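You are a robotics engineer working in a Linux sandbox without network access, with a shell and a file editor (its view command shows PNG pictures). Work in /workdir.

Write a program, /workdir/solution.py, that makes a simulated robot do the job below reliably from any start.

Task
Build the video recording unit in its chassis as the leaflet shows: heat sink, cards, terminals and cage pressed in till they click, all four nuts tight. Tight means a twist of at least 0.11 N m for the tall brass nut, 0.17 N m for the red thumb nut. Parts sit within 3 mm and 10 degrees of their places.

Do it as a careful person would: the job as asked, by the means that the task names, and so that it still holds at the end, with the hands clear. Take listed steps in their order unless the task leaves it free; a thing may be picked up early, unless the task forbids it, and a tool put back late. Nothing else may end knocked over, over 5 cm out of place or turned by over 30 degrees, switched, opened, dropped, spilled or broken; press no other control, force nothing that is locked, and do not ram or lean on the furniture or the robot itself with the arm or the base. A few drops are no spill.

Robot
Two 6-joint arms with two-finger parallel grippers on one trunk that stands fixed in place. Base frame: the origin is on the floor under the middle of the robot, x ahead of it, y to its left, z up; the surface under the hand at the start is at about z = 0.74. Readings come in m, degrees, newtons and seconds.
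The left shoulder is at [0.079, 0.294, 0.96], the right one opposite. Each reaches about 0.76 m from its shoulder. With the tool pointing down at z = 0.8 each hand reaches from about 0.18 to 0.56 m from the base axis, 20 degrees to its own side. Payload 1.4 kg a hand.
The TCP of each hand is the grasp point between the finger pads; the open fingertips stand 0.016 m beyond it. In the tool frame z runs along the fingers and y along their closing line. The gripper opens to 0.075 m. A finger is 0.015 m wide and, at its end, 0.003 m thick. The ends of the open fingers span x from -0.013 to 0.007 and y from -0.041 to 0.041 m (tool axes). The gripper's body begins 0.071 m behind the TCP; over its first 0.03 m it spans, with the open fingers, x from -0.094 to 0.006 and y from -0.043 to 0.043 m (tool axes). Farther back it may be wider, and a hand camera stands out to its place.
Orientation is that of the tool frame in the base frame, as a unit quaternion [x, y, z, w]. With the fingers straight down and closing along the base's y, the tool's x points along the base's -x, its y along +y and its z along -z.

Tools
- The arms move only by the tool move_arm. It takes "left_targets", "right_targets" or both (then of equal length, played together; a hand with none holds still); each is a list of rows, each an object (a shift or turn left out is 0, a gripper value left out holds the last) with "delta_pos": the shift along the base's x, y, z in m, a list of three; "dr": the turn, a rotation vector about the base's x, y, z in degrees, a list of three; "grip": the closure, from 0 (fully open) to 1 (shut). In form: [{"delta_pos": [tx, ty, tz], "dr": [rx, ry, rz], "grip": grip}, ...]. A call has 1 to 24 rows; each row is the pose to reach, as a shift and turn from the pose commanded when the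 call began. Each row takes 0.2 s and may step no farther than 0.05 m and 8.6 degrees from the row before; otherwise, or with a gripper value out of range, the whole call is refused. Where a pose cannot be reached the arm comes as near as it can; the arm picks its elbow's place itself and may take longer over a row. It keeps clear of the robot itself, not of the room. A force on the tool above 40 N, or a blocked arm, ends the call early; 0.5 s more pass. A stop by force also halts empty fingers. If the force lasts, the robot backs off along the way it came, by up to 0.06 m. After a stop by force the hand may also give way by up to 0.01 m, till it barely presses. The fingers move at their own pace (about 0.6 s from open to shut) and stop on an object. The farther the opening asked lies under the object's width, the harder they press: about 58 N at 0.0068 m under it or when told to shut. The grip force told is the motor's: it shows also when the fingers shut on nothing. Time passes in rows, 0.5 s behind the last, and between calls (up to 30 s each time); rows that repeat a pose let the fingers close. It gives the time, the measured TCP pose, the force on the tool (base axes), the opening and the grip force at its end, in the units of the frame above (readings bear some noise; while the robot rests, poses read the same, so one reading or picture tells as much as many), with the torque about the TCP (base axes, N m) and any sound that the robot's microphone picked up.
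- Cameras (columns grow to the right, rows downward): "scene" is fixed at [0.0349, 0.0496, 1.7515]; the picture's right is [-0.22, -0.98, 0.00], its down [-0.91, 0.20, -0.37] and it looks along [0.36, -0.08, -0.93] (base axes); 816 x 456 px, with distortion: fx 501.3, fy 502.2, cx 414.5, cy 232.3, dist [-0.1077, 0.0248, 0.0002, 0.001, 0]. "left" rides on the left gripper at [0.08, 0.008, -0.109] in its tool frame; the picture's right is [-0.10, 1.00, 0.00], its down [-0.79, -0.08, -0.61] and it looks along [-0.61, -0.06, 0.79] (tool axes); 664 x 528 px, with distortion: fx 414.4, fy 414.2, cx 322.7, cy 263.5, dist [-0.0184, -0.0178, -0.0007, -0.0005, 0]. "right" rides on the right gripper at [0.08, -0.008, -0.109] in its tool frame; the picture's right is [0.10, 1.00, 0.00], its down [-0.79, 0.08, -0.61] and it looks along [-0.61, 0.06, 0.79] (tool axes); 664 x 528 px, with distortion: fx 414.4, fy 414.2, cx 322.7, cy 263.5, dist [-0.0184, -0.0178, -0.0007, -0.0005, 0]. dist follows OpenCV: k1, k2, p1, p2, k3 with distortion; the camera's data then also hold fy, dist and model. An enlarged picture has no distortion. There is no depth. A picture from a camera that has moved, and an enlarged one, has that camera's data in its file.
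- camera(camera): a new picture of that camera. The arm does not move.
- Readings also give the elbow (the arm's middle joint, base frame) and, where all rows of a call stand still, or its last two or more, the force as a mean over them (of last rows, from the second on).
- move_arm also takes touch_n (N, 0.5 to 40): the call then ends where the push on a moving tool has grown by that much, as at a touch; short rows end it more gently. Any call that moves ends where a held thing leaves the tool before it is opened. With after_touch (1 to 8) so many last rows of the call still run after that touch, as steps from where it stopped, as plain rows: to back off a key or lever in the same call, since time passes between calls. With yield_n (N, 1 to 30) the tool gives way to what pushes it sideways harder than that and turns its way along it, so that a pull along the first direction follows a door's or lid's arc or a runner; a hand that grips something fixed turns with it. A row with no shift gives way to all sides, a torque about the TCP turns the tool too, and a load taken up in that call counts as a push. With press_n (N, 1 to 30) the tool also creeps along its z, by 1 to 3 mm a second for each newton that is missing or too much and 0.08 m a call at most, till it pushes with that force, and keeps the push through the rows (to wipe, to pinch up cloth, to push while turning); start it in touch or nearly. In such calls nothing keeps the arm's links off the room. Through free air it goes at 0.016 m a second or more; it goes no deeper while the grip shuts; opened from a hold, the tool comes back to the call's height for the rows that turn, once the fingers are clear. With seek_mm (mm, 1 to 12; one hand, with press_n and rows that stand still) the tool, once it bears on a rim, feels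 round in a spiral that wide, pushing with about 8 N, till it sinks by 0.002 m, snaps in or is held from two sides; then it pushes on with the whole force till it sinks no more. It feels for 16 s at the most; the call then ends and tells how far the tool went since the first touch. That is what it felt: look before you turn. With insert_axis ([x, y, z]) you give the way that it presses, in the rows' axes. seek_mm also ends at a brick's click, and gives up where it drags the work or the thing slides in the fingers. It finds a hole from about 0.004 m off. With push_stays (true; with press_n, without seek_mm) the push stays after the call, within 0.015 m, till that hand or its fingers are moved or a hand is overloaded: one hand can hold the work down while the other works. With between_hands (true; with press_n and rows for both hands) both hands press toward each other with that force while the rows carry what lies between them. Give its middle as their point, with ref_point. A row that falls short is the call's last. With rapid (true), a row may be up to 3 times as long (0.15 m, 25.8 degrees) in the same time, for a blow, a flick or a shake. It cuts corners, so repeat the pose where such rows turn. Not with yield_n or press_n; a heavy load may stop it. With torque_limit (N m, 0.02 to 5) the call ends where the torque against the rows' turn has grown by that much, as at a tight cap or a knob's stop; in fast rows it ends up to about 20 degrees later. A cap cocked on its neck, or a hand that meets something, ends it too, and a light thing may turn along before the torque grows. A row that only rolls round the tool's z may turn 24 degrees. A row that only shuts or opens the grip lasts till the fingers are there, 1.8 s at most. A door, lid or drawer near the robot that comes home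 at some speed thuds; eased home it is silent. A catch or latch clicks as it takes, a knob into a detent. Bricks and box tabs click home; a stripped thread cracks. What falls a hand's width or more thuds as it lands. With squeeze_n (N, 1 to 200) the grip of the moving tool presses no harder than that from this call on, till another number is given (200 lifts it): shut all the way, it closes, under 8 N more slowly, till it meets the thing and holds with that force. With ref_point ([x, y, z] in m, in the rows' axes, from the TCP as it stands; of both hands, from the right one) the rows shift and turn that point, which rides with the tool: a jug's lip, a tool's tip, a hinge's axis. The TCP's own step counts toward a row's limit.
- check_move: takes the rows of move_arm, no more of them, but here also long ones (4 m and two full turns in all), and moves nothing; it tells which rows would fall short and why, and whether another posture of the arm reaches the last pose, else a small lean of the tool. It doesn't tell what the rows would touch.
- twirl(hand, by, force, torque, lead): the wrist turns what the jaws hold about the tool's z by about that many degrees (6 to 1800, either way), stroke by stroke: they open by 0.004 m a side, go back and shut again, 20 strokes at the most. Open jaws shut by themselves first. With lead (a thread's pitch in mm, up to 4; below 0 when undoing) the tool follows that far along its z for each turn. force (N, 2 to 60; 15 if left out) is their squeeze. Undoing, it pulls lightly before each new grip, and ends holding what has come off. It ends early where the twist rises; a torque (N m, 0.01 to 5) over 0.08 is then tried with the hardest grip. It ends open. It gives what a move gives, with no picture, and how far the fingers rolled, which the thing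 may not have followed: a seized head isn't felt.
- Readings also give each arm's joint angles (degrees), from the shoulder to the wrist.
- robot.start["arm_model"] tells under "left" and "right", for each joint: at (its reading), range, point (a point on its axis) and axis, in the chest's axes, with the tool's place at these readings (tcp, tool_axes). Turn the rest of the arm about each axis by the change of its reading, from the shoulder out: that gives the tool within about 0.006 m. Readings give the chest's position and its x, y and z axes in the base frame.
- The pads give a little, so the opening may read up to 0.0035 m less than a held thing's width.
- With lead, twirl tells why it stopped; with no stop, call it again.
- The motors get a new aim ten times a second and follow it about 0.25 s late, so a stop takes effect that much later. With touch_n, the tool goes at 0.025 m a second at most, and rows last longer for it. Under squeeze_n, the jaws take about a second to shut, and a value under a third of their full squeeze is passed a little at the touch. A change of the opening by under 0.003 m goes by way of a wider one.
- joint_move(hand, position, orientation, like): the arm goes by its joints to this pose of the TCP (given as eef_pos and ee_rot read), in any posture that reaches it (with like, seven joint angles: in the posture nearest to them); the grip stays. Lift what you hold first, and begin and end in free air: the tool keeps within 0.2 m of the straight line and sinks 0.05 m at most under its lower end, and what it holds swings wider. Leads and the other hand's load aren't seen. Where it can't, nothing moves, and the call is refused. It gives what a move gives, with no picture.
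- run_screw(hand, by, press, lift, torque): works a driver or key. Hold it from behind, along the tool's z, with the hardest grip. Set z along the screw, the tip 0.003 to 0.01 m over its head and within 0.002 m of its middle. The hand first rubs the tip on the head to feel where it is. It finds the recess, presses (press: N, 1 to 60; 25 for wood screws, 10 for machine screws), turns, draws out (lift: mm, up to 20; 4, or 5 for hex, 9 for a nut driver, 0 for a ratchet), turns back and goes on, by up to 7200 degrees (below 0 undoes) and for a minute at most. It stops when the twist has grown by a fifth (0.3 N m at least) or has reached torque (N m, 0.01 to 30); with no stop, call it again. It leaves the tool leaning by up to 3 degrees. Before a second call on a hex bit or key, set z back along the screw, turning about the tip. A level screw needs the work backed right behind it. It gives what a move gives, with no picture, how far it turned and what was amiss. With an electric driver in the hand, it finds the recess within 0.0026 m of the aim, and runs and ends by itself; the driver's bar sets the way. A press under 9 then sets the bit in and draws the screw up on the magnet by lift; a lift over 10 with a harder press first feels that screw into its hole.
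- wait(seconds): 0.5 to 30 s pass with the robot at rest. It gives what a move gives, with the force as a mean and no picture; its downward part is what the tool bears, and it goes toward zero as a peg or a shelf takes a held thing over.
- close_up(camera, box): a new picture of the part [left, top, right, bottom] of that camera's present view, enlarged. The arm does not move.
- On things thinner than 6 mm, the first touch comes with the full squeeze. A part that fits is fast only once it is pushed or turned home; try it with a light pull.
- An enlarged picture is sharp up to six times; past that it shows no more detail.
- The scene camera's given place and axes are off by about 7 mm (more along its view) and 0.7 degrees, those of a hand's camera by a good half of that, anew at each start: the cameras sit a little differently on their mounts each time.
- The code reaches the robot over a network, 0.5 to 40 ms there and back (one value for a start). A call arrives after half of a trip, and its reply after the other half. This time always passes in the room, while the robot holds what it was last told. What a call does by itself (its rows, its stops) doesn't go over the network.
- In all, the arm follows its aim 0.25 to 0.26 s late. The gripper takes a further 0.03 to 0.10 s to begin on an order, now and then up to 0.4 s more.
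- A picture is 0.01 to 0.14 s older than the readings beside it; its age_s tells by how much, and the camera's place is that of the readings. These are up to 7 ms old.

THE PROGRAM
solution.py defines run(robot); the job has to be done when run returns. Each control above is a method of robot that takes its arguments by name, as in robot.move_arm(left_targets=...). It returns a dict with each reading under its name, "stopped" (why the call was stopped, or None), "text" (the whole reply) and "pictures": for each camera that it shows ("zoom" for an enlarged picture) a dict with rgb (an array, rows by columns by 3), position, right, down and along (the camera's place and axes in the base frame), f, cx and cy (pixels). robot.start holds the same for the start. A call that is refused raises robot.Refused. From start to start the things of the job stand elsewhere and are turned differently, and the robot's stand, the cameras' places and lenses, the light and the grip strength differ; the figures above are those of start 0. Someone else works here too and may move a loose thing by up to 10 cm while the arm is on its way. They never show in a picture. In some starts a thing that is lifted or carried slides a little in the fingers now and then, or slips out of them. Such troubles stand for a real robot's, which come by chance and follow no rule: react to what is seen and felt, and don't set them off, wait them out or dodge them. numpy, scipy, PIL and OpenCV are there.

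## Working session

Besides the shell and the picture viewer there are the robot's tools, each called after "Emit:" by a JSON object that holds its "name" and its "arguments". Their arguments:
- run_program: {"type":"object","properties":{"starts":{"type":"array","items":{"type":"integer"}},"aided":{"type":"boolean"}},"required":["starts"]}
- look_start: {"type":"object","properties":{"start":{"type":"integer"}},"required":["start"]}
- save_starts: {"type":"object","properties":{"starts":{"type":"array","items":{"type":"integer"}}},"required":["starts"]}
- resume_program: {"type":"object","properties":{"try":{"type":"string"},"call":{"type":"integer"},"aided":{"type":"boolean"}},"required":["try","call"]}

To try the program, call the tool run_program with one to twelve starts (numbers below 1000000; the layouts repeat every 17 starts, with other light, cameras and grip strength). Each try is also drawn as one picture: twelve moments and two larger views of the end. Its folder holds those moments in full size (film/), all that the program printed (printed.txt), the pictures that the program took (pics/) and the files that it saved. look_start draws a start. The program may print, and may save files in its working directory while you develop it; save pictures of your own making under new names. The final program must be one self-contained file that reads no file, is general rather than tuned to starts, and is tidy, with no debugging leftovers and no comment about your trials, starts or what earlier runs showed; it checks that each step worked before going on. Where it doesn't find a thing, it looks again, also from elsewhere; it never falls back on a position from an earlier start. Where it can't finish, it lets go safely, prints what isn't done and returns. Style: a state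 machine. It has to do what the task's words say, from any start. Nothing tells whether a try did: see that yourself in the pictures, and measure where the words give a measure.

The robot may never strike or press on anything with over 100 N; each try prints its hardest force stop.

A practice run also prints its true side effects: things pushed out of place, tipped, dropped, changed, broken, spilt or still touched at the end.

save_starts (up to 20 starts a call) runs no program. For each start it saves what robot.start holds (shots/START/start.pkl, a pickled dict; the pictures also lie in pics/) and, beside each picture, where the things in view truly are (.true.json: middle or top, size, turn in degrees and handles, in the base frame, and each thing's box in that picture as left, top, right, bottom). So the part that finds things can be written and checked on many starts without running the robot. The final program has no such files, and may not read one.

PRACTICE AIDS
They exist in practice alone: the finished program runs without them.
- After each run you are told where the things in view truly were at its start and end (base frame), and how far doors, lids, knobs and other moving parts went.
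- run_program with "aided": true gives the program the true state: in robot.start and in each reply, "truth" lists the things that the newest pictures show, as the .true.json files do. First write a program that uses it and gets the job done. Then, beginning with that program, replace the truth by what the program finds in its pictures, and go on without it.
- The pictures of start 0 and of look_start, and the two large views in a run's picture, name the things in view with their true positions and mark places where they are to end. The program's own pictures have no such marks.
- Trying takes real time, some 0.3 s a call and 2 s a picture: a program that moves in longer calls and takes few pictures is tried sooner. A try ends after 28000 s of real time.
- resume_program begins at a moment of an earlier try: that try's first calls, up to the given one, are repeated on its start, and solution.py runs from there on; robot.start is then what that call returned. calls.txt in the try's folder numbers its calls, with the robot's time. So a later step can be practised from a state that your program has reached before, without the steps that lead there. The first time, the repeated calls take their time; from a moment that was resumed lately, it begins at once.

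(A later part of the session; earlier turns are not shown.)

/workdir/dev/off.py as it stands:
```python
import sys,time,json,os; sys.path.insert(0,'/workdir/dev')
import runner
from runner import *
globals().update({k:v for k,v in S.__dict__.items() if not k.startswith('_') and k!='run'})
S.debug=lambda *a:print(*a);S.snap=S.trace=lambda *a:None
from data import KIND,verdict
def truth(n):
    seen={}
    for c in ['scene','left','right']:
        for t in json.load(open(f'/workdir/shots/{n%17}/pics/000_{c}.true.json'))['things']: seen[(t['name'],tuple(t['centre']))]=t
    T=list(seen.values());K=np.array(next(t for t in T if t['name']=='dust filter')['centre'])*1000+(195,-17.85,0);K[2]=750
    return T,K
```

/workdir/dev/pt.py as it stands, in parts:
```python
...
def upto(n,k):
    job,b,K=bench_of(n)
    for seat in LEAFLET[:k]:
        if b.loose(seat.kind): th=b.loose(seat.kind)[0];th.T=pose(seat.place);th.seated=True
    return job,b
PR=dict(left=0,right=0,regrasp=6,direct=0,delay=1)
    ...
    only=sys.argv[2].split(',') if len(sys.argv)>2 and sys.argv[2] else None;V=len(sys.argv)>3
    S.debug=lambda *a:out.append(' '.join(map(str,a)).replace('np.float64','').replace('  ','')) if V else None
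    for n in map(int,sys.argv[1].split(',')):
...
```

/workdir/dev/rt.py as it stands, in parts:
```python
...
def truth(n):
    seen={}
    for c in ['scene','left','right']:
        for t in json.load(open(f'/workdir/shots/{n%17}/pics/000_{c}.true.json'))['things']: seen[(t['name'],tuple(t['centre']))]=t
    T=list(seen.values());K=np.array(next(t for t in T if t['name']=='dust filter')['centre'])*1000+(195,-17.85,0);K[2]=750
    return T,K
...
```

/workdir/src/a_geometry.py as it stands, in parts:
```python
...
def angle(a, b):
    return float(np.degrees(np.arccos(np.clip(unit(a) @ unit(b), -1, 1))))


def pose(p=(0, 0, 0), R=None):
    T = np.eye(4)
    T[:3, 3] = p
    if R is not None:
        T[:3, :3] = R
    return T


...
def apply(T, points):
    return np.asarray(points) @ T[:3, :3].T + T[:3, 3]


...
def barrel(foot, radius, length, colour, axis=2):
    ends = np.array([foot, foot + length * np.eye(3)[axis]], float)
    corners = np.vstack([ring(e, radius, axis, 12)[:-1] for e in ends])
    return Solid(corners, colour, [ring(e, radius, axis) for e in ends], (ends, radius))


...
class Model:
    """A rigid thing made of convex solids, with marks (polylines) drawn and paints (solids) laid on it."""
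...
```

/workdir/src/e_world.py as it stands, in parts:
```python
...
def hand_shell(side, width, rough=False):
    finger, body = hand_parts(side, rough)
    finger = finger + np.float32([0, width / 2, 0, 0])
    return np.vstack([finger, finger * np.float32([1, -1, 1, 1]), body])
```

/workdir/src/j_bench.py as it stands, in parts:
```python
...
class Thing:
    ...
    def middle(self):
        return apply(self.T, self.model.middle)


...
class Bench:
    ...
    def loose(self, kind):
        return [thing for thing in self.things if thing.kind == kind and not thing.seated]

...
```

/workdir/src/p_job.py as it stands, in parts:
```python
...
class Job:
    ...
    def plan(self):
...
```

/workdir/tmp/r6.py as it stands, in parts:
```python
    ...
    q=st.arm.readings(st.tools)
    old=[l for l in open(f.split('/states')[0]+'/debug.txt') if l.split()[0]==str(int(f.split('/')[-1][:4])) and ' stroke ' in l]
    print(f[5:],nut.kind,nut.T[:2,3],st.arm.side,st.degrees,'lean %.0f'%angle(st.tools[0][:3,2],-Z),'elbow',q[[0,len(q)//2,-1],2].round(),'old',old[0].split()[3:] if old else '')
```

```bash
cd /workdir && cat > tmp/q8.py <<'E'
import sys;sys.path.insert(0,'/workdir/dev')
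from pt import *
from builtins import print
S.debug=lambda *a:None
for n,idx in ((13,(0,5,9,15)),(3,(15,))):
  for front in (145,155,165):
    S.TRUNK=Model([box((-200, front), (-380, 380), (500, 857), "trunk")]+ [barrel(at(60, y, 500), 78, 530, "trunk") for y in (-300, 300)])
    out=[]
    for i in idx:
        job,b=upto(n,i);K=truth(n)[1];b.trunk=inv(pose(K));b.cache={}
        seat=LEAFLET[i];th=min(b.loose(seat.kind),key=lambda t:t.middle[0])
        c,m=plan(b,job.arms,th,seat,PR,np.random.default_rng(0))
        if m:
            A=m.start@m.pick;p=apply(A,hand_shell(m.side,WIDEST)[:,:3])+K;q=apply(A,hand_shell(m.side,m.width+6)[:,:3])+K
            out.append('%s x%d %.0f lean %d near %d/%d'%(seat.kind,th.middle[0]+K[0],c,angle(A[:3,2],-Z),p[p[:,2]<857,0].min(),q[q[:,2]<857,0].min()))
        else: out.append(seat.kind+' FAIL')
    print(n,front,out,flush=True)
E
python tmp/q8.py
```

```text
13 145 ['board x239 4 lean 13 near 172/172', 'power card x189 36 lean 2 near 187/188', 'fan x179 8 lean 15 near 165/169', 'red nut x188 5 lean 23 near 178/178']
13 155 ['board x239 4 lean 13 near 172/172', 'power card x189 36 lean 2 near 187/188', 'fan x179 8 lean 15 near 165/169', 'red nut x188 5 lean 23 near 178/178']
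13 165 ['board x239 6 lean 13 near 174/174', 'power card x189 36 lean 2 near 187/188', 'fan x179 8 lean 15 near 165/169', 'red nut x188 5 lean 23 near 178/178']
3 145 ['red nut x179 10 lean 5 near 175/175']
3 155 ['red nut x179 10 lean 5 near 175/175']
3 165 ['red nut x179 10 lean 5 near 175/175']
```

```bash
cd /workdir && grep -H ODD runs/02[6-9]_start*/debug.txt | sed -e 's#runs/##' -e 's#/debug.txt##' -e 's/  */ /g' | awk '{n=$6; sub("n","",n); if ($5>=0.52 && n+0>=250) print}' | cut -c1-120; echo; grep -c ODD runs/029_start*/debug.txt | tr '\n' ' '
```

```text
026_start14: 84 114.9 register 0.62 n395 shift 1.1 miss [-5.8 4. -0.4 -0.2 0.2 0. ] ODD
026_start14: 102 133.5 register 0.64 n358 shift 1.1 miss [-5.5 5.3 0.3 -0. -0.1 0. ] ODD
026_start14: 109 140.0 register 0.64 n356 shift 1.1 miss [-8.1 3.2 -0.3 -0.2 -0. -0. ] ODD
026_start14: 721 941.2 register 0.60 n508 shift 1.1 miss [ -6.8 7.3 -11. 1.1 1.5 -0.1] ODD
026_start2: 61 92.4 register 0.58 n577 shift 1.7 miss [-8.2 6.7 -0.6 0.4 0.1 0.2] ODD
026_start2: 107 147.6 register 0.65 n679 shift 1.3 miss [-10.2 3.5 1. 0.3 -0.3 0.1] ODD
027_start18: 82 120.6 register 0.54 n404 shift 1.1 miss [ 1.5 0.2 -0.8 -0.8 1.3 0.5] ODD
027_start18: 988 1369.3 register 0.74 n274 shift 1.2 miss [ 0.5 -0.3 1.3 1.5 0.2 0.2] ODD
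027_start19: 599 998.2 register 0.63 n504 shift 1.1 miss [-2.8 4.4 1.3 0.3 -0.2 -0.5] ODD
027_start19: 662 1060.9 register 0.61 n392 shift 1.0 miss [-6.3 3.5 -0.8 -0.1 -0. -0.2] ODD
027_start19: 669 1069.1 register 0.57 n375 shift 1.0 miss [-4.7 4.3 1.4 0.3 -0.2 -0. ] ODD
028_start25: 280 500.0 register 0.60 n454 shift 1.5 miss [-9. -0.8 -1.3 -0.3 0.5 -0.2] ODD
028_start26: 140 188.0 register 0.78 n314 shift 1.5 miss [-2.6 -3.9 -0.2 1.4 -1.1 -0. ] ODD
028_start26: 167 211.1 register 0.79 n534 shift 1.3 miss [-1.9 -2.1 2.9 1. -1.5 -0.8] ODD
028_start35: 190 268.9 register 0.90 n474 shift 1.2 miss [-0.2 -1.7 1.6 1.1 -1.1 -0. ] ODD
028_start41: 179 254.0 register 0.84 n457 shift 1.4 miss [-2. -2.6 -0.2 1.2 -0.7 -0.4] ODD
028_start47: 61 106.9 register 0.70 n311 shift 3.2 miss [18.8 8.9 23.9 -5.8 21.7 -1.4] ODD
028_start47: 67 116.9 register 0.68 n268 shift 2.1 miss [17.5 -9.4 8.2 -2. 22.2 -0.7] ODD
028_start47: 76 133.7 register 0.70 n289 shift 1.7 miss [19.7 -8.7 8.5 -0.3 20.2 -0.3] ODD
029_start68: 955 1452.8 register 0.89 n284 shift 1.1 miss [ 1.1 -1.3 0.4 1.2 -0.9 -0.3] ODD
029_start71: 928 1574.2 register 0.82 n251 shift 2.5 miss [12.3 -0.8 18. 0.1 19.1 -0. ] ODD
029_start75: 921 1459.2 register 0.86 n432 shift 1.0 miss [-0.2 -3.5 -0. 1.1 -0.8 -0.2] ODD
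029_start75: 925 1461.8 register 0.83 n368 shift 1.0 miss [-0.2 -3.4 0.5 1. -0.8 -0.3] ODD

runs/029_start68/debug.txt:1 runs/029_start69/debug.txt:3 runs/029_start70/debug.txt:5 runs/029_start71/debug.txt:1 runs/029_start72/debug.txt:0 runs/029_start73/debug.txt:0 runs/029_start74/debug.txt:0 runs/029_start75/debug.txt:3 runs/029_start77/debug.txt:1 runs/029_start78/debug.txt:0 runs/029_start79/debug.txt:3 runs/029_start81/debug.txt:1 
```

```bash
cd /workdir && p(){ echo "--- $1"; awk -v a=$2 -v b=$3 '$1>=a && $1<=b' runs/029_start$1/debug.txt | grep -v -e search -e slow -e register | sed -e 's/  */ /g' -e 's/np.float64//g' | cut -c1-${4:-200}; }; p 72 612 650 160 | grep -v "true \[4[56].0, 5"; p 71 370 385 260; p 69 955 985 150
```

```text
--- 72
 612 1023.7 push 2: off [-0.2 -1.1 0.3] turn [-0.2 0.2 0.1] F [0.1 0.4 3.3] w 23.1 
 614 1023.7 true [45.0, 24.8, 22.0] yaw -90.0 tilt 1 [13.0, 32.0]
 614 1023.7 held 0.87/0.87 e58/60 from anchor [-2.1 0.1 -1.9 -0. 0.7 -0. ] 
 614 1023.7 seen at [ 0.2 -0.3 1. -0.3 0.2 0. ]
 616 1026.3 push 6: off [-0.4 -0.3 -0.9] turn [-0.1 0.2 0.1] F [3.3 1.3 6.7] w 23.1 
 618 1028.0 push 9: off [-1.5 -0.3 -1.9] turn [-0.1 -0.1 0.1] F [2.1 0.5 8.1] w 23.1 
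 620 1029.7 UNSTEADY right [-0.2 -0. 0. -0.1 0.1 -0.1] [ 0.7 -1.7 -0.1 0. -0. -0.1]
 621 1030.7 push 12: off [-2.1 -1.3 -3.1] turn [-0.1 0.4 0.1] F [ 0.6 0.2 10.9] w 23.1 
 623 1032.5 push 15: off [-2.2 -2. -3.9] turn [-0.1 0.6 -0.1] F [ 0. 0.8 13.9] w 23.1 
 625 1034.2 push 18: off [-1.5 -2.1 -4.1] turn [-0.1 0.4 -0.1] F [-0.3 1. 17.3] w 23.1 
 627 1035.9 push 21: off [-1.3 -2.5 -4.6] turn [-0.3 0.4 -0.1] F [-5.8 -0.1 18. ] w 23.1 
 629 1037.7 push 24: off [-0.8 -2.9 -4.9] turn [-0.4 0.4 -0.1] F [-8.4 -0.9 21. ] w 23.1 
 631 1039.4 push 27: off [-0.5 -3.3 -5.1] turn [-0.3 0.3 -0.2] F [-6.9 0.9 23.2] w 23.1 
 633 1041.1 push 30: off [-0.6 -3.5 -5.6] turn [-0.4 0.4 -0.4] F [-9.6 -0.7 26. ] w 23.1 
 633 1041.1 TROUBLE in press: the terminal does not click
 635 1043.7 settle [-1.8 -1.3 3. ] 0.6
 638 1046.0 MOVED right [-1. -0.3 -1. 0.1 -0.1 -0. ]
 640 1047.1 MOVED right [-0.9 -0.3 -1. 0.1 -0.1 -0. ]
 642 1048.1 MOVED right [-0.9 -0.3 -1. 0.1 -0.1 -0. ]
 644 1049.1 true [46.0, 24.8, 46.0] yaw -90.0 tilt 2 [36.0, 55.0]
 644 1049.1 MOVED right [-1. -0.3 -1. 0.1 -0.1 -0. ]
 646 1050.2 true [46.0, 24.8, 46.0] yaw -90.0 tilt 2 [36.0, 55.0]
 646 1050.2 MOVED right [-1. -0.3 -1. 0.1 -0.1 -0. ]
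 648 1051.2 true [46.0, 24.8, 46.0] yaw -90.0 tilt 2 [36.0, 55.0]
 648 1051.2 MOVED right [-0.9 -0.3 -1. 0.1 -0.1 -0. ]
 649 1052.2 held 0.88/0.88 e74/74 from anchor [-2.2 0.1 -1.9 -0.1 1.1 0. ] 
--- 71
 370 766.6 true [29.0, -5.2, 23.0] yaw -133.0 tilt 0 [12.0, 34.0]
 370 766.6 true [-25.0, 74.8, 23.0] yaw 14.0 tilt 0 [12.0, 34.0]
 370 766.6 seated 0.80 c0.73 s1.00 n202 off [ 0.4 0.1 1.7 0.1 0.3 -0. ]
 370 766.6 == coin cell [-6. -5. 11.6]
 370 766.6 direct 0.9; pick [(0.8), (2.3)] seat [(0.7), (1.4)]
 370 766.6 plan 0.9 left w3 lean 0>18 onto seat [-170. 78. 10.] > [-3. -5. 12.]
 373 770.3 true [-170.0, 77.8, 10.0] yaw -90.0 tilt 9 [-2.0, 21.0]
 373 770.3 seen 0.90 c0.60 s0.96 moved 0.1 0.8
 374 772.3 settle [ 0.3 -0.3 2.5] 0.4
 375 773.6 at grip: miss [ 0.2 -0.5 0.1] 0.1 force [0.3 0.4 0.6]
 376 774.5 !! move_arm stopped in row 1 (left hand): the force on the tool passed its limit at 40 N (the readings are from after the stop); the commanded pose is now the mea
 377 775.5 closed: width 2.8 of 3.2 squeeze 4.2 miss [-0.8 -0.1 -0.8]
 378 776.9 settle [ 0.2 -0.5 0.4] 0.4
 382 780.5 true [-6.0, -5.2, 41.0] yaw -90.0 tilt 26 [28.0, 55.0]
 382 780.5 held 0.87/0.89 e7/6 from anchor [0.1 0. 0.2 0.1 0.2 0. ] 
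 383 783.2 lowered to 1.1: [-1.5 -0.5 -0.4 0. 0. 0.1] 
--- 69
 958 1485.4 at grip: miss [1.3 0.5 0.8] 0.1 force [-1.2 0. -0.7]
 959 1486.3 closed: width 14.7 of 15.0 squeeze 53.9 miss [ 1.1 -0.4 0.4]
 961 1488.7 settle [ 0.9 -0.4 1. ] 0.4
 962 1489.7 !! move_arm stopped in row 1 (right hand): the held thing left the tool; the commanded pose is now the measured one
 963 1490.7 TROUBLE in carry: the arm was stopped on its way
 965 1493.1 settle [ 0.5 -0.3 0.9] 0.0
 971 1500.8 lead disk at [-160. -228. 35.]: 0.91 c0.79 s1.00
 971 1500.8 direct inf; pick [inf, inf] seat [(5.0), (2.2)]
 971 1500.8 direct inf; pick [inf, inf] seat [(5.0), (2.2)]
 975 1515.9 true [-1.0, -43.2, 44.0] yaw -90.0 tilt 0 [9.0, 79.0]
 975 1515.9 true [-161.0, -222.2, 35.0] yaw -90.0 tilt 0 [0.0, 70.0]
 978 1519.8 true [-1.0, -43.2, 44.0] yaw -90.0 tilt 0 [9.0, 79.0]
 978 1519.8 true [-161.0, -222.2, 35.0] yaw -90.0 tilt 0 [0.0, 70.0]
 978 1519.8 located 0.87 c0.80 s0.91 at [-160.5 -222.4 69.6] up [ 0. -0. -1.]
 978 1519.8 direct inf; pick [inf, (4.1)] seat [(5.0), (2.2)]
 978 1519.8 direct inf; pick [(17.4), (20.2)] seat [(5.0), (2.1)]
 978 1519.8 plan 37.8 left w15 lean 54>36 onto ground [-161. -223. 35.] > [-272. 315. 40.]
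 983 1535.4 true [-1.0, -43.2, 44.0] yaw -90.0 tilt 0 [9.0, 79.0]
 983 1535.4 true [-161.0, -222.2, 35.0] yaw -90.0 tilt 0 [0.0, 70.0]
 983 1535.4 seen 0.94 c0.83 s0.86 moved 1.6 0.5
 985 1538.8 settle [-1.1 0.1 -0.9] 0.2
```

```bash
cd /workdir && cp -r src tmp/src_bak6 && wc -l src/* && cat src/e_world.py
```

```text
   265 src/a_geometry.py
   165 src/b_models.py
   276 src/c_vision.py
    91 src/d_kinematics.py
   122 src/e_world.py
   293 src/f_arm.py
    86 src/g_motion.py
    79 src/h_sight.py
   227 src/i_search.py
   292 src/j_bench.py
   358 src/k_plan.py
   168 src/l_hands.py
    76 src/m_nuts.py
   464 src/p_job.py
  2962 total

# ------------------------------------------------------------------------------------------------- free space

GRID_LOW, GRID_SIZE = np.array([-620, -700]), np.array([960, 1400])
RINGS = (0, 1, 2, 3, 5, 8, 12, 18)
HERE = np.eye(4)


def stamp(heights, model, T):
    """Raises a height map (tenths of a mm, one cell for each mm) to the top of a model."""
    for solid in model.solids:
        corners = apply(T, solid.corners)[:, :2] - GRID_LOW
        low, high = (np.clip(np.round(v).astype(int), 0, GRID_SIZE) for v in (corners.min(0), corners.max(0) + 1))
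        x, y = np.ogrid[low[0]:high[0], low[1]:high[1]]
        top, bottom = np.full((x.size, y.size), 1e3), -1e3
        for a, b, c, d in solid.planes @ inv(T):
            level = -(a * (x + GRID_LOW[0]) + b * (y + GRID_LOW[1]) + d - 0.3 * np.hypot(a, b))
            if c >= -1e-6:
                top = np.minimum(top, level / max(c, 1e-6))
            else:
                bottom = np.maximum(bottom, level / c)
        window = heights[low[0]:high[0], low[1]:high[1]]
        window[:] = np.maximum(window, np.where(top > bottom, 10 * top, -1e4))


@functools.cache
def bare_heights():
    heights = np.full(GRID_SIZE, 10 * TABLE_Z, np.int16)
    heights[:int(TABLE_FRONT) - GRID_LOW[0] - 15] = -2000
    stamp(heights, KIT, HERE)
    stamp(heights, SURROUNDINGS, HERE)
    return heights


def ground(points):
    """The height of the mat or the table at these places."""
    x, y = np.asarray(points)[..., 0], np.asarray(points)[..., 1]
    return np.where((x > MAT[0][0]) & (x < MAT[0][1]) & (y > MAT[1][0]) & (y < MAT[1][1]), 0.0, TABLE_Z)


class Relief:
    """The highest thing within each of some distances from every place on the table."""

    def __init__(self, things, alone=False):
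        heights = np.zeros(GRID_SIZE, np.int16) if alone else bare_heights().copy()
        for model, T in things:
            stamp(heights, model, T)
        levels = [heights]
        for r in range(1, RINGS[-1] + 1):
            heights = cv2.dilate(heights, cv2.getStructuringElement((cv2.MORPH_CROSS, cv2.MORPH_RECT)[r % 2], (3, 3)))
            if r in RINGS:
                levels.append(heights)
        self.levels = cv2.merge(levels).reshape(-1, len(RINGS))

    @staticmethod
    def cells(points):
        x, y = (np.clip(points[..., k] + (0.5 - GRID_LOW[k]), 0, GRID_SIZE[k] - 1).astype(np.int32) for k in (0, 1))
        return x * GRID_SIZE[1] + y

    def height(self, points, ring=0):
        return self.levels[self.cells(points), ring] / 10

    def clearance(self, points):
        """How far points are from the nearest thing, up to the widest ring; negative under a surface."""
        over = points[..., 2:].astype(np.float32) - np.float32(0.1) * self.levels.take(self.cells(points), 0)
        nearest = np.minimum(over[..., 0], RINGS[-1])
        for k in range(1, len(RINGS)):
            nearest = np.minimum(nearest, np.maximum(over[..., k], RINGS[k - 1] + 0.5))
        return nearest

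    def room(self, poses, shell):
        """The least clearance, beyond their allowances, of a shell's points at each of a stack of poses."""
        result = [np.zeros(0)]
        count = max(60000 // len(shell), 1)
        for k in range(0, len(poses), count):
            T = np.asarray(poses[k:k + count], np.float32)
            points = shell[:, :3] @ T[:, :3, :3].transpose(0, 2, 1) + T[:, None, :3, 3]
            result.append((self.clearance(points) - shell[:, 3]).min(1))
        return np.concatenate(result)

    def shows(self, eye, points):
        """Whether points are in plain sight from the eye."""
        way = eye - points
        probes = points + np.arange(12, 160, 7)[:, None, None] * way
        return (self.height(probes, 2) < probes[..., 2]).all(0)


def surface(solids, spacing):
    """Points spread over the faces of solids."""
    points = []
    for solid in solids:
        for a, b, c in solid.corners[ConvexHull(solid.corners).simplices]:
            n = int(2 * max(np.linalg.norm(b - a), np.linalg.norm(c - a)) / spacing) + 1
            u, v = np.array([(i, j) for i in range(n + 1) for j in range(n + 1 - i)]).T[..., None] / n
            points.append(a + u * (b - a) + v * (c - a))
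    ridges = along([ridge for solid in solids for ridge in solid.ridges()], spacing)[0]
    points = np.vstack([ridges, *points])
    first = np.unique(np.floor(points / spacing), axis=0, return_index=True)[1]
    return np.vstack([solid.corners for solid in solids] + [points[first]])


def shell_of(points, allowance):
    return np.c_[points, np.broadcast_to(allowance, len(points))].astype(np.float32)


@functools.cache
def hand_parts(side, rough):
    """Points on one finger and on the rest of the hand, each with the clearance that it needs at the least."""
    finger, body = finger_solids(0)[len(FINGER) - 1:], body_solids(side)
    if rough:
        points = [np.unique(np.vstack([s.corners for s in solids]), axis=0) for solids in (finger[:4], body[:1] + body[3:])]
        points[0] = np.vstack([points[0], along([r for s in finger[:4] for r in s.ridges() if np.ptp(r[:, 2]) > 1], 9)[0]])
    else:
        points = [np.vstack([surface(finger[:2], 3), surface(finger[2:], 7)]), surface(body, 9)]
    return [shell_of(p, np.interp(-p[:, 2], (-16, 0, 15, 60, 200), (0, 0.3, 1.5, 3.5, 6))) for p in points]


def hand_shell(side, width, rough=False):
    finger, body = hand_parts(side, rough)
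    finger = finger + np.float32([0, width / 2, 0, 0])
    return np.vstack([finger, finger * np.float32([1, -1, 1, 1]), body])
```

```bash
cd /workdir && cat src/f_arm.py src/g_motion.py
```

```text
# --------------------------------------------------------------------------------------------------------- arm

STIFFNESS = np.radians([80.0, 80, 80, 10, 10, 10]) * 1000
FRICTION = np.array([0.15, 0.46, 0.27, 0.22, 0.18, 0.22])
SCATTER = np.array([0.12, 0.2, 0.4, 0.35, 0.17, 0.17])
ROW_SHIFT, ROW_TURN, ROWS, HARDEST = 47.0, 8.2, 24, 200

# What is learnt of an arm: joint offsets, how three joints bend, the kit's shift and turn, the tool's shift and turn.
USUAL_BEND = (0.6, 0.0, 0.85)
ERROR_SPREAD = np.array([1, 1.5, 1.5, 3, 3, 4, 0.5, 0.4, 0.5, 15, 15, 8, 0.6, 0.6, 1, 0.7, 0.7, 0.7, 0.3, 0.3, 0.3])
KIT_NEAR = np.array([535.0, 0.0, 750.0])
UNEXPLAINED = np.diag(np.r_[0.7, 0.7, 0.7, 0.18, 0.18, 0.18] ** 2)


def difference(A, B):
    """The shift of the origin and the turn that lead from pose B to pose A."""
    return np.r_[A[:3, 3] - B[:3, 3], spin_of(A[:3, :3] @ B[:3, :3].T)]


def displaced(T, step):
    """The pose that differs from T by that much."""
    return pose(T[:3, 3] + step[:3], spin(step[3:]) @ T[:3, :3])


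class Trouble(Exception):
    """A step did not go as planned."""


class Calibration:
    """Where the tool truly is in the world for given joint readings, learnt from sightings of the kit."""

    def __init__(self, side, kit):
        self.side, self.sightings = side, []
        self.guess = np.r_[np.zeros(6), USUAL_BEND, kit[:3, 3] - KIT_NEAR, spin_of(kit), np.zeros(6)]
        self.errors, self.spread = self.guess, np.diag(ERROR_SPREAD ** 2)

    @staticmethod
    def frames(errors):
        return pose(KIT_NEAR + errors[9:12], spin(errors[12:15])), pose(errors[15:18], spin(errors[18:21]))

    @staticmethod
    def bend(q, errors):
        lever = np.sin(np.radians(np.cumsum(q[..., 1:4], -1)))
        extra = np.zeros(np.shape(q)) + errors[:6]
        extra[..., 1:4] += errors[6:9] * (lever - (0.5, 0.9, 0.3))
        return extra

    def tool(self, q, errors=None):
        errors = self.errors if errors is None else errors
        kit, tip = self.frames(errors)
        return inv(kit) @ chain(self.side, q + self.bend(q, errors))[0] @ tip

    def readings(self, T):
        """The joint readings at which the tool is at these world poses."""
        kit, tip = self.frames(self.errors)
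        true = joints(self.side, kit @ T @ inv(tip))
        q = true - self.bend(true - self.errors[:6], self.errors)
        q[..., 2] = np.where(true[..., 2] < STRAIGHTEST + 1, np.minimum(true[..., 2], q[..., 2]), q[..., 2])
        return q

    def rates(self, q):
        here = self.tool(q)
        return np.array([difference(self.tool(q, self.errors + d), here) for d in 0.1 * np.eye(len(self.errors))]).T / 0.1

    def doubt(self, q):
        """The covariance of the tool's pose."""
        J = self.rates(q)
        return J @ self.spread @ J.T + UNEXPLAINED

    def learn(self, q, T, info):
        """Takes in a sighting of the tool at T. One that disagrees with all the others counts for little."""
        noise = 4 * np.linalg.inv(info + trust(100, 30)) + UNEXPLAINED
        self.sightings = self.sightings[:12] + self.sightings[12:][-45:] + [[q, T, noise, None]]
        for _ in range(4 if len(self.sightings) < 6 else 1):
            for sighting in self.sightings:
                if len(self.sightings) < 6 or sighting[3] is None:
                    sighting[3] = self.rates(sighting[0])
            misses = np.array([difference(T, self.tool(q)) for q, T, _, _ in self.sightings])
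            noises, J = (np.array([sighting[k] for sighting in self.sightings]) for k in (2, 3))
            for again in range(4):
                JW = J.transpose(0, 2, 1) @ np.linalg.inv(noises)
                self.spread = np.linalg.inv(np.diag(ERROR_SPREAD ** -2) + (JW @ J).sum(0))
                step = self.spread @ ((self.guess - self.errors) / ERROR_SPREAD ** 2 + np.einsum("kij,kj->i", JW, misses))
                rest = (misses - J @ step)[..., None]
                odd = (rest * np.linalg.solve(noises - J @ self.spread @ J.transpose(0, 2, 1), rest)).sum((1, 2))
                if len(odd) < 4 or odd.max() < 35:
                    break
                noises[odd.argmax()] *= 30
            self.errors = self.errors + step


class Arm:
    """One arm. aim is the pose last commanded and read the pose last read, both in the base frame.
    The aim is reckoned so that the tool comes to it with its load; sag is what the load takes."""

    def __init__(self, robot, side, kit):
        self.robot, self.side = robot, side
        self.calibration = Calibration(side, kit)
        self.local = HERE
        self.note(robot.start)
        self.aim = self.read
        self.told_mount = inv(self.read) @ View(robot.start["pictures"][side]).told
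        self.mount = self.told_mount
        self.opening, self.load, self.anchor = WIDEST, None, None
        self.heard, self.whites, self.wary = "", [], 0.0
        self.sag, self.slipped = np.zeros(6), False

    def call(self, control, **arguments):
        reply = getattr(self.robot, control)(**arguments)
        self.heard += str(reply.get("heard") or "")
        return reply

    def note(self, reply):
        def value(name):
            return np.asarray(reply[f"{self.side}_{name}"], float)

        self.read = pose(1000 * value("eef_pos"), Rotation.from_quat(value("ee_rot")).as_matrix())
        self.q, self.width = joints(self.side, self.read), 1000 * float(value("width"))
        self.force, self.moment, self.squeeze = value("force"), value("moment"), float(value("gripper_force"))

    def steady(self):
        """Reads the pose anew till two readings agree."""
        for _ in range(3):
            before = self.read
            self.note(self.call("wait", seconds=0.5))
            if gap(before, self.read)[0] < 1.5:
                break
            debug("UNSTEADY", self.side, (self.q - joints(self.side, before)).round(1), difference(self.read, before).round(1))  #d

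    @property
    def T(self):
        """The tool's pose in the world."""
        return self.local @ self.calibration.tool(self.q)

    @property
    def kit(self):
        """The world's pose in the base frame."""
        return Calibration.frames(self.calibration.errors)[0]

    @property
    def known(self):
        return len(self.calibration.sightings) >= 3 and len(self.whites) > 0

    @property
    def white(self):
        """The shades in which the hand's camera shows the mat."""
        return np.median(self.whites, 0)

    def readings(self, T):
        return self.calibration.readings(inv(self.local) @ T)

    def reach(self, poses):
        """The leeway that the joints and the trunk leave at these world poses; negative where the arm cannot go."""
        q = self.readings(poses)
        spare = leeway(q)
        some = spare > 0
        if some.any():
            spare[some] = np.minimum(spare[some], 2 * (trunk_room(self.side, q[some]) - self.wary) - 2.5)
        return spare

    def shell(self):
        """The hand with what it holds."""
        hand = hand_shell(self.side, self.width)
        if self.load is None:
            return hand
        return np.vstack([hand, shell_of(apply(self.load.T, self.load.model.skin), 0)])

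    def cover(self):
        """What hides things from the hand's camera."""
        T = self.T
        return [(hand_cover(round(self.width * 2) / 2), T)] + ([(self.load.model, T @ self.load.T)] if self.load else [])

    def send(self, aims, openings=None, checked=True, **options):
        """Plays the aims as rows, each with its opening of the fingers. Tells whether they all ran.
        If checked, a surprising reading at their end is taken again."""
        openings = np.clip(np.broadcast_to(self.opening if openings is None else openings, len(aims)), 0, WIDEST)
        self.opening, lag = float(openings[-1]), difference(self.read, self.aim)
        for k in range(0, len(aims), ROWS):
            steps = [difference(T, self.aim) for T in aims[k:k + ROWS]]
            rows = [{"delta_pos": (s[:3] / 1000).tolist(), "dr": s[3:].tolist(), "grip": float(1 - opening / WIDEST)}
                    for s, opening in zip(steps, openings[k:])]
            reply = self.call("move_arm", **{self.side + "_targets": rows}, **options)
            self.note(reply)
            self.wary = min(self.wary + 3 * ("robot's body" in reply["text"]), 9)
            trace(self, aims[k:k + ROWS])  #d
            self.aim, self.slipped = aims[k:k + ROWS][-1], "left the tool" in reply["text"]
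            if reply["stopped"] or "out of reach" in reply["text"]:
                self.steady()
                self.aim, self.sag = self.read, self.sag * (not reply["stopped"])
                return False
        if checked and np.linalg.norm((difference(self.read, self.aim) - lag)[:3]) > 5:
            self.steady()
        return True

    def follow(self, legs):
        """Moves the aim straight in joint space through the postures of each leg, easing in and out of the legs."""
        aims, start = [], joints(self.side, self.aim)
        for leg in legs:
            corners = np.vstack([start, leg])
            fine = np.vstack([corners[:1]] + [np.linspace(a, b, 7)[1:] for a, b in zip(corners, corners[1:])])
            poses = [chain(self.side, q)[0] for q in fine]
            run = np.cumsum([0] + [max(d / ROW_SHIFT, a / ROW_TURN, 1e-6) for d, a in map(gap, poses, poses[1:])])
            size = run[-1] * 1.03
            count = int(np.ceil(size + min(size, 2) / 2))
            speeds = np.minimum(np.minimum(np.arange(count), np.arange(count)[::-1]) / 2 + 0.5, 1)
            marks = run[-1] * np.cumsum(speeds) / speeds.sum()
            aims += [chain(self.side, q)[0] for q in np.array([np.interp(marks, run, column) for column in fine.T]).T]
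            start = corners[-1]
        return self.send(aims + aims[-1:])

    def posture(self, T, force=(0, 0, 0), point=(0, 0, 0)):
        """The joint aims that hold the tool at T while a point of it pushes with a force (N)."""
        q = bent(self.readings(T), STRAIGHTEST)
        J = jacobian(self.side, q, apply(chain(self.side, q)[0], point))
        return q + np.degrees(J[:3]).T @ force / STIFFNESS

    def rows(self, postures, lead=1.0):
        """The aims that lead through joint aims, each joint led by that share of its friction."""
        postures, aims = np.array(postures), [self.aim]
        earlier = np.vstack([np.tile(self.q, (4, 1)), postures])[:len(postures)]
        for q in postures + lead * FRICTION * np.tanh((postures - earlier) / SCATTER):
            last, goal = aims[-1], chain(self.side, q)[0]
            count = int(max(np.divide(gap(last, goal), (ROW_SHIFT, ROW_TURN)))) + 1
            aims += [blend(last, goal, (k + 1) / count) for k in range(count)]
        return aims[1:]

    def steer(self, postures, lead=1.0, rest=1, checked=True):
        """Plays joint aims and then rests for some rows. Tells whether they all ran."""
        aims = self.rows(postures, lead)
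        return self.send(aims + aims[-1:] * rest, checked=checked)

    def glide(self, goals, step=6.0, point=(0, 0, 0), force=(0, 0, 0)):
        """Moves a point of the tool straight from pose to pose, by about step mm a row."""
        postures = []
        for start, goal in zip([self.T, *goals], goals):
            count = int(max(np.divide(gap(start, goal, point), (step, step)))) + 1
            postures += [self.posture(blend(start, goal, (k + 1) / count, point), force, point) for k in range(count)]
        if not self.steer(postures):
            raise Trouble("the arm was stopped")

    def miss(self, T, point=(0, 0, 0)):
        return apply(T, point) - apply(self.T, point)

    def learn_aim(self, T):
        """In free air, what the tool misses of a pose beyond its scatter is owed to the load or to a stop."""
        q = bent(self.readings(T), STRAIGHTEST)
        share = 0.95 - 0.85 * np.exp(-np.sum(((q - self.q) / SCATTER) ** 2) / 40)
        miss = share * difference(self.read, chain(self.side, q)[0])
        self.aim, self.sag = displaced(self.aim, miss), self.sag + miss * (self.load is not None)

    def unload(self):
        self.aim, self.sag, self.load = displaced(self.aim, -self.sag), np.zeros(6), None

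    def settle(self, T, within=(1.5, 1.5, 2.5), tries=3, point=(0, 0, 0)):
        """Glides to a pose in free air, again till it is there."""
        for _ in range(tries):
            before = self.miss(T, point)[2]
            self.glide([T], 8.0, point)
            if max(before, self.miss(T, point)[2]) < -20:
                raise Trouble("something is in the hand's way")
            self.learn_aim(T)
            debug(f"   settle {self.miss(T, point).round(1)} {gap(T, self.T)[1]:.1f}")  #d
            if (np.abs(self.miss(T, point)) < within).all() and gap(T, self.T)[1] < 1.0:
                break

    def open(self, opening):
        self.send([self.aim], opening, squeeze_n=HARDEST)

    def close(self, force=HARDEST):
        self.send([self.aim], 0, squeeze_n=force)

    def frame_round(self, points, least=110):
        """The corners of the part of the camera's view that shows some world points."""
        q = apply(inv(self.T @ self.mount), points)
        pixels = HAND_CENTRE + HAND_FOCUS * q[:, :2] / np.maximum(q[:, 2:], 1)
        half = HAND_SIZE / 2 * np.clip((np.ptp(pixels, axis=0) / HAND_SIZE).max(), least / HAND_SIZE[0], 1)
        middle = np.clip((pixels.min(0) + pixels.max(0)) / 2, half, HAND_SIZE - half)
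        return np.r_[middle - half, middle + half].round().astype(int).tolist()

    def picture(self, points=None):
        """A picture of the hand's camera at rest, enlarged to these world points if any are given."""
        for _ in range(3):
            if points is None:
                view = View(self.call("camera", camera=self.side)["pictures"][self.side])
            else:
                view = View(self.call("close_up", camera=self.side, box=self.frame_round(points))["pictures"]["zoom"])
            if gap(view.told, self.read @ self.told_mount)[0] < 1.3:
                break
            debug("MOVED", self.side, difference(view.told, self.read @ self.told_mount).round(1))  #d
            self.steady()
        view.T = self.T @ self.mount
        return view

# ------------------------------------------------------------------------------------------------------ motion

PARK = np.array([45.0, -5, 95, 75, 0, 0])
TRANSIT_ROOM, LEEWAY, SMALL_PARTS_TOP = 11.0, 2.5, 40.0


def raised(arm, q, height, leaning):
    """The posture that holds the tool so much higher, or as near to that as the joints allow.
    If leaning is asked for, the tool leans rather than leaves the vertical line."""
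    if height <= 0:
        return q
    T, margin = shifted(arm.local @ arm.calibration.tool(q), height * Z), LEEWAY + np.linalg.norm(arm.sag[:3]) / 5
    T = within_reach(arm, T, foot_of(arm, T)) if leaning else T
    return np.clip(bent(arm.readings(T), STRETCHED), JOINT_LOW + margin, JOINT_HIGH - margin)


def passage(arm, relief, shell, a, b, floor):
    """The least room that the hand has on the straight way between two postures, also over a level floor."""
    count = int(np.abs((b - a) * (1, 1, 0.7, 0.5, 0.4, 0.3)).sum() / 1.6) + 2
    trunk = trunk_room(arm.side, np.linspace(a, b, count))
    if trunk.min() < min(arm.wary + 2, trunk[0] - 0.5, trunk[-1] - 0.5):
        return -np.inf
    poses = np.array([arm.local @ arm.calibration.tool(q) for q in np.linspace(a, b, count)])
    return min(relief.room(poses, shell).min(), (poses[:, 2, :3] @ shell[:, :3].T + poses[:, 2, 3:]).min() - floor)


def route(arm, relief, goal):
    """Postures that lead to the goal: up, across and down, as low as there is room."""
    shell, ends = arm.shell(), (arm.q, goal)
    poses = np.array([arm.local @ arm.calibration.tool(q) for q in ends])
    tight = np.minimum(relief.room(poses, shell), 2) - 2.5
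    floor = SMALL_PARTS_TOP if np.linalg.norm(poses[0, :2, 3] - poses[1, :2, 3]) > 70 else -np.inf
    inner = [np.r_[q[0] * share + PARK[0] * SIDES[arm.side] * (1 - share), PARK[1:4], q[4:] * share]
             for share in (1, 0.6) for q in [(arm.q + goal) / 2]]
    levels = (-np.inf, 50, 75, 100, 125, 150, 175, 210, 250)
    for middle, leaning, level in itertools.product([None] + inner, (False, True), levels):
        up, down = ([raised(arm, q, h, leaning) for h in np.linspace(0, lift, 2 + int(lift // 60))] if lift > 0 else [q]
                    for q, lift in zip(ends, np.maximum(level - poses[:, 2, 3], 0)))
        across = [up[-1], down[-1]] if middle is None else [up[-1], middle, down[-1]]
        legs = [(across, TRANSIT_ROOM, floor), (up, tight[0], -np.inf), (down, tight[1], -np.inf)]
        if all(passage(arm, relief, shell, a, b, low) >= least for leg, least, low in legs for a, b in zip(leg, leg[1:])):
            return [leg for leg in (up[1:], across[1:], down[-2::-1]) if leg]
    raise Trouble("no free way for the arm")


def travel(arm, relief, goal):
    """Takes the arm to a posture or a world pose."""
    goal = goal if goal.ndim == 1 else bent(arm.readings(goal), STRAIGHTEST)
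    if np.abs(goal - arm.q).max() > 0.8 and not arm.follow(route(arm, relief, goal)):
        raise Trouble("the arm was stopped on its way")


def vantages(arm, targets, distances, rng, slant=45):
    """Tool poses that the arm can take and from which its camera sees a target just past the fingertips."""
    count = len(targets)
    sight = arm.mount[:3, :3] @ unit([0, -0.22, 1])
    facing = np.degrees(np.arctan2(*(targets[:, :2] + KIT_NEAR[:2] - SHOULDER[:2] * (1, SIDES[arm.side])).T[::-1]))
    R = (Rotation.from_rotvec(np.outer(facing + rng.uniform(-120, 120, count), Z), degrees=True)
         * Rotation.from_rotvec(np.outer(angle(sight, Z) - rng.uniform(0, slant, count), Y), degrees=True)
         * Rotation.from_matrix(DOWN)
         * Rotation.from_rotvec(np.outer(rng.uniform(-50, 50, count), sight), degrees=True)).as_matrix()
    poses = np.tile(HERE, (count, 1, 1))
    poses[:, :3, :3] = R
    poses[:, :3, 3] = targets - R @ arm.mount[:3, 3] - rng.uniform(*distances, (count, 1)) * (R @ sight)
    return poses[arm.reach(poses) > 2 * LEEWAY]


@functools.lru_cache(16)
def open_sky(side, width):
    """Which directions (every fourth pixel) the hand leaves free for its camera, with a margin."""
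    eye = at(80, 8 * SIDES[side], -109)
    R = spin(5.7 * SIDES[side] * Z) @ spin(-37.6 * Y) @ spin(90 * Z)
    pixels = np.stack(np.meshgrid(*(np.arange(2, n, 4) for n in HAND_SIZE)), -1)
    rays = np.dstack([(pixels - HAND_CENTRE) / HAND_FOCUS, np.ones(pixels.shape[:2])]) @ R.T
    return ~hand_cover(width).hides(eye, eye + 300 * rays.reshape(-1, 3), 3.0).reshape(pixels.shape[:2])


def in_picture(arm, poses, points):
    """For each tool pose and each point: whether the hand's camera sees it past the fingers."""
    camera = poses @ arm.told_mount
    q = (points - camera[:, None, :3, 3]) @ camera[:, :3, :3]
    pixels = HAND_CENTRE + HAND_FOCUS * q[..., :2] / np.maximum(q[..., 2:], 1)
    inside = ((pixels > 20) & (pixels < HAND_SIZE - 20)).all(-1)
    u, v = np.moveaxis(np.clip(pixels, 0, HAND_SIZE - 1).astype(int) // 4, -1, 0)
    return inside & open_sky(arm.side, round(arm.width))[v, u]
```

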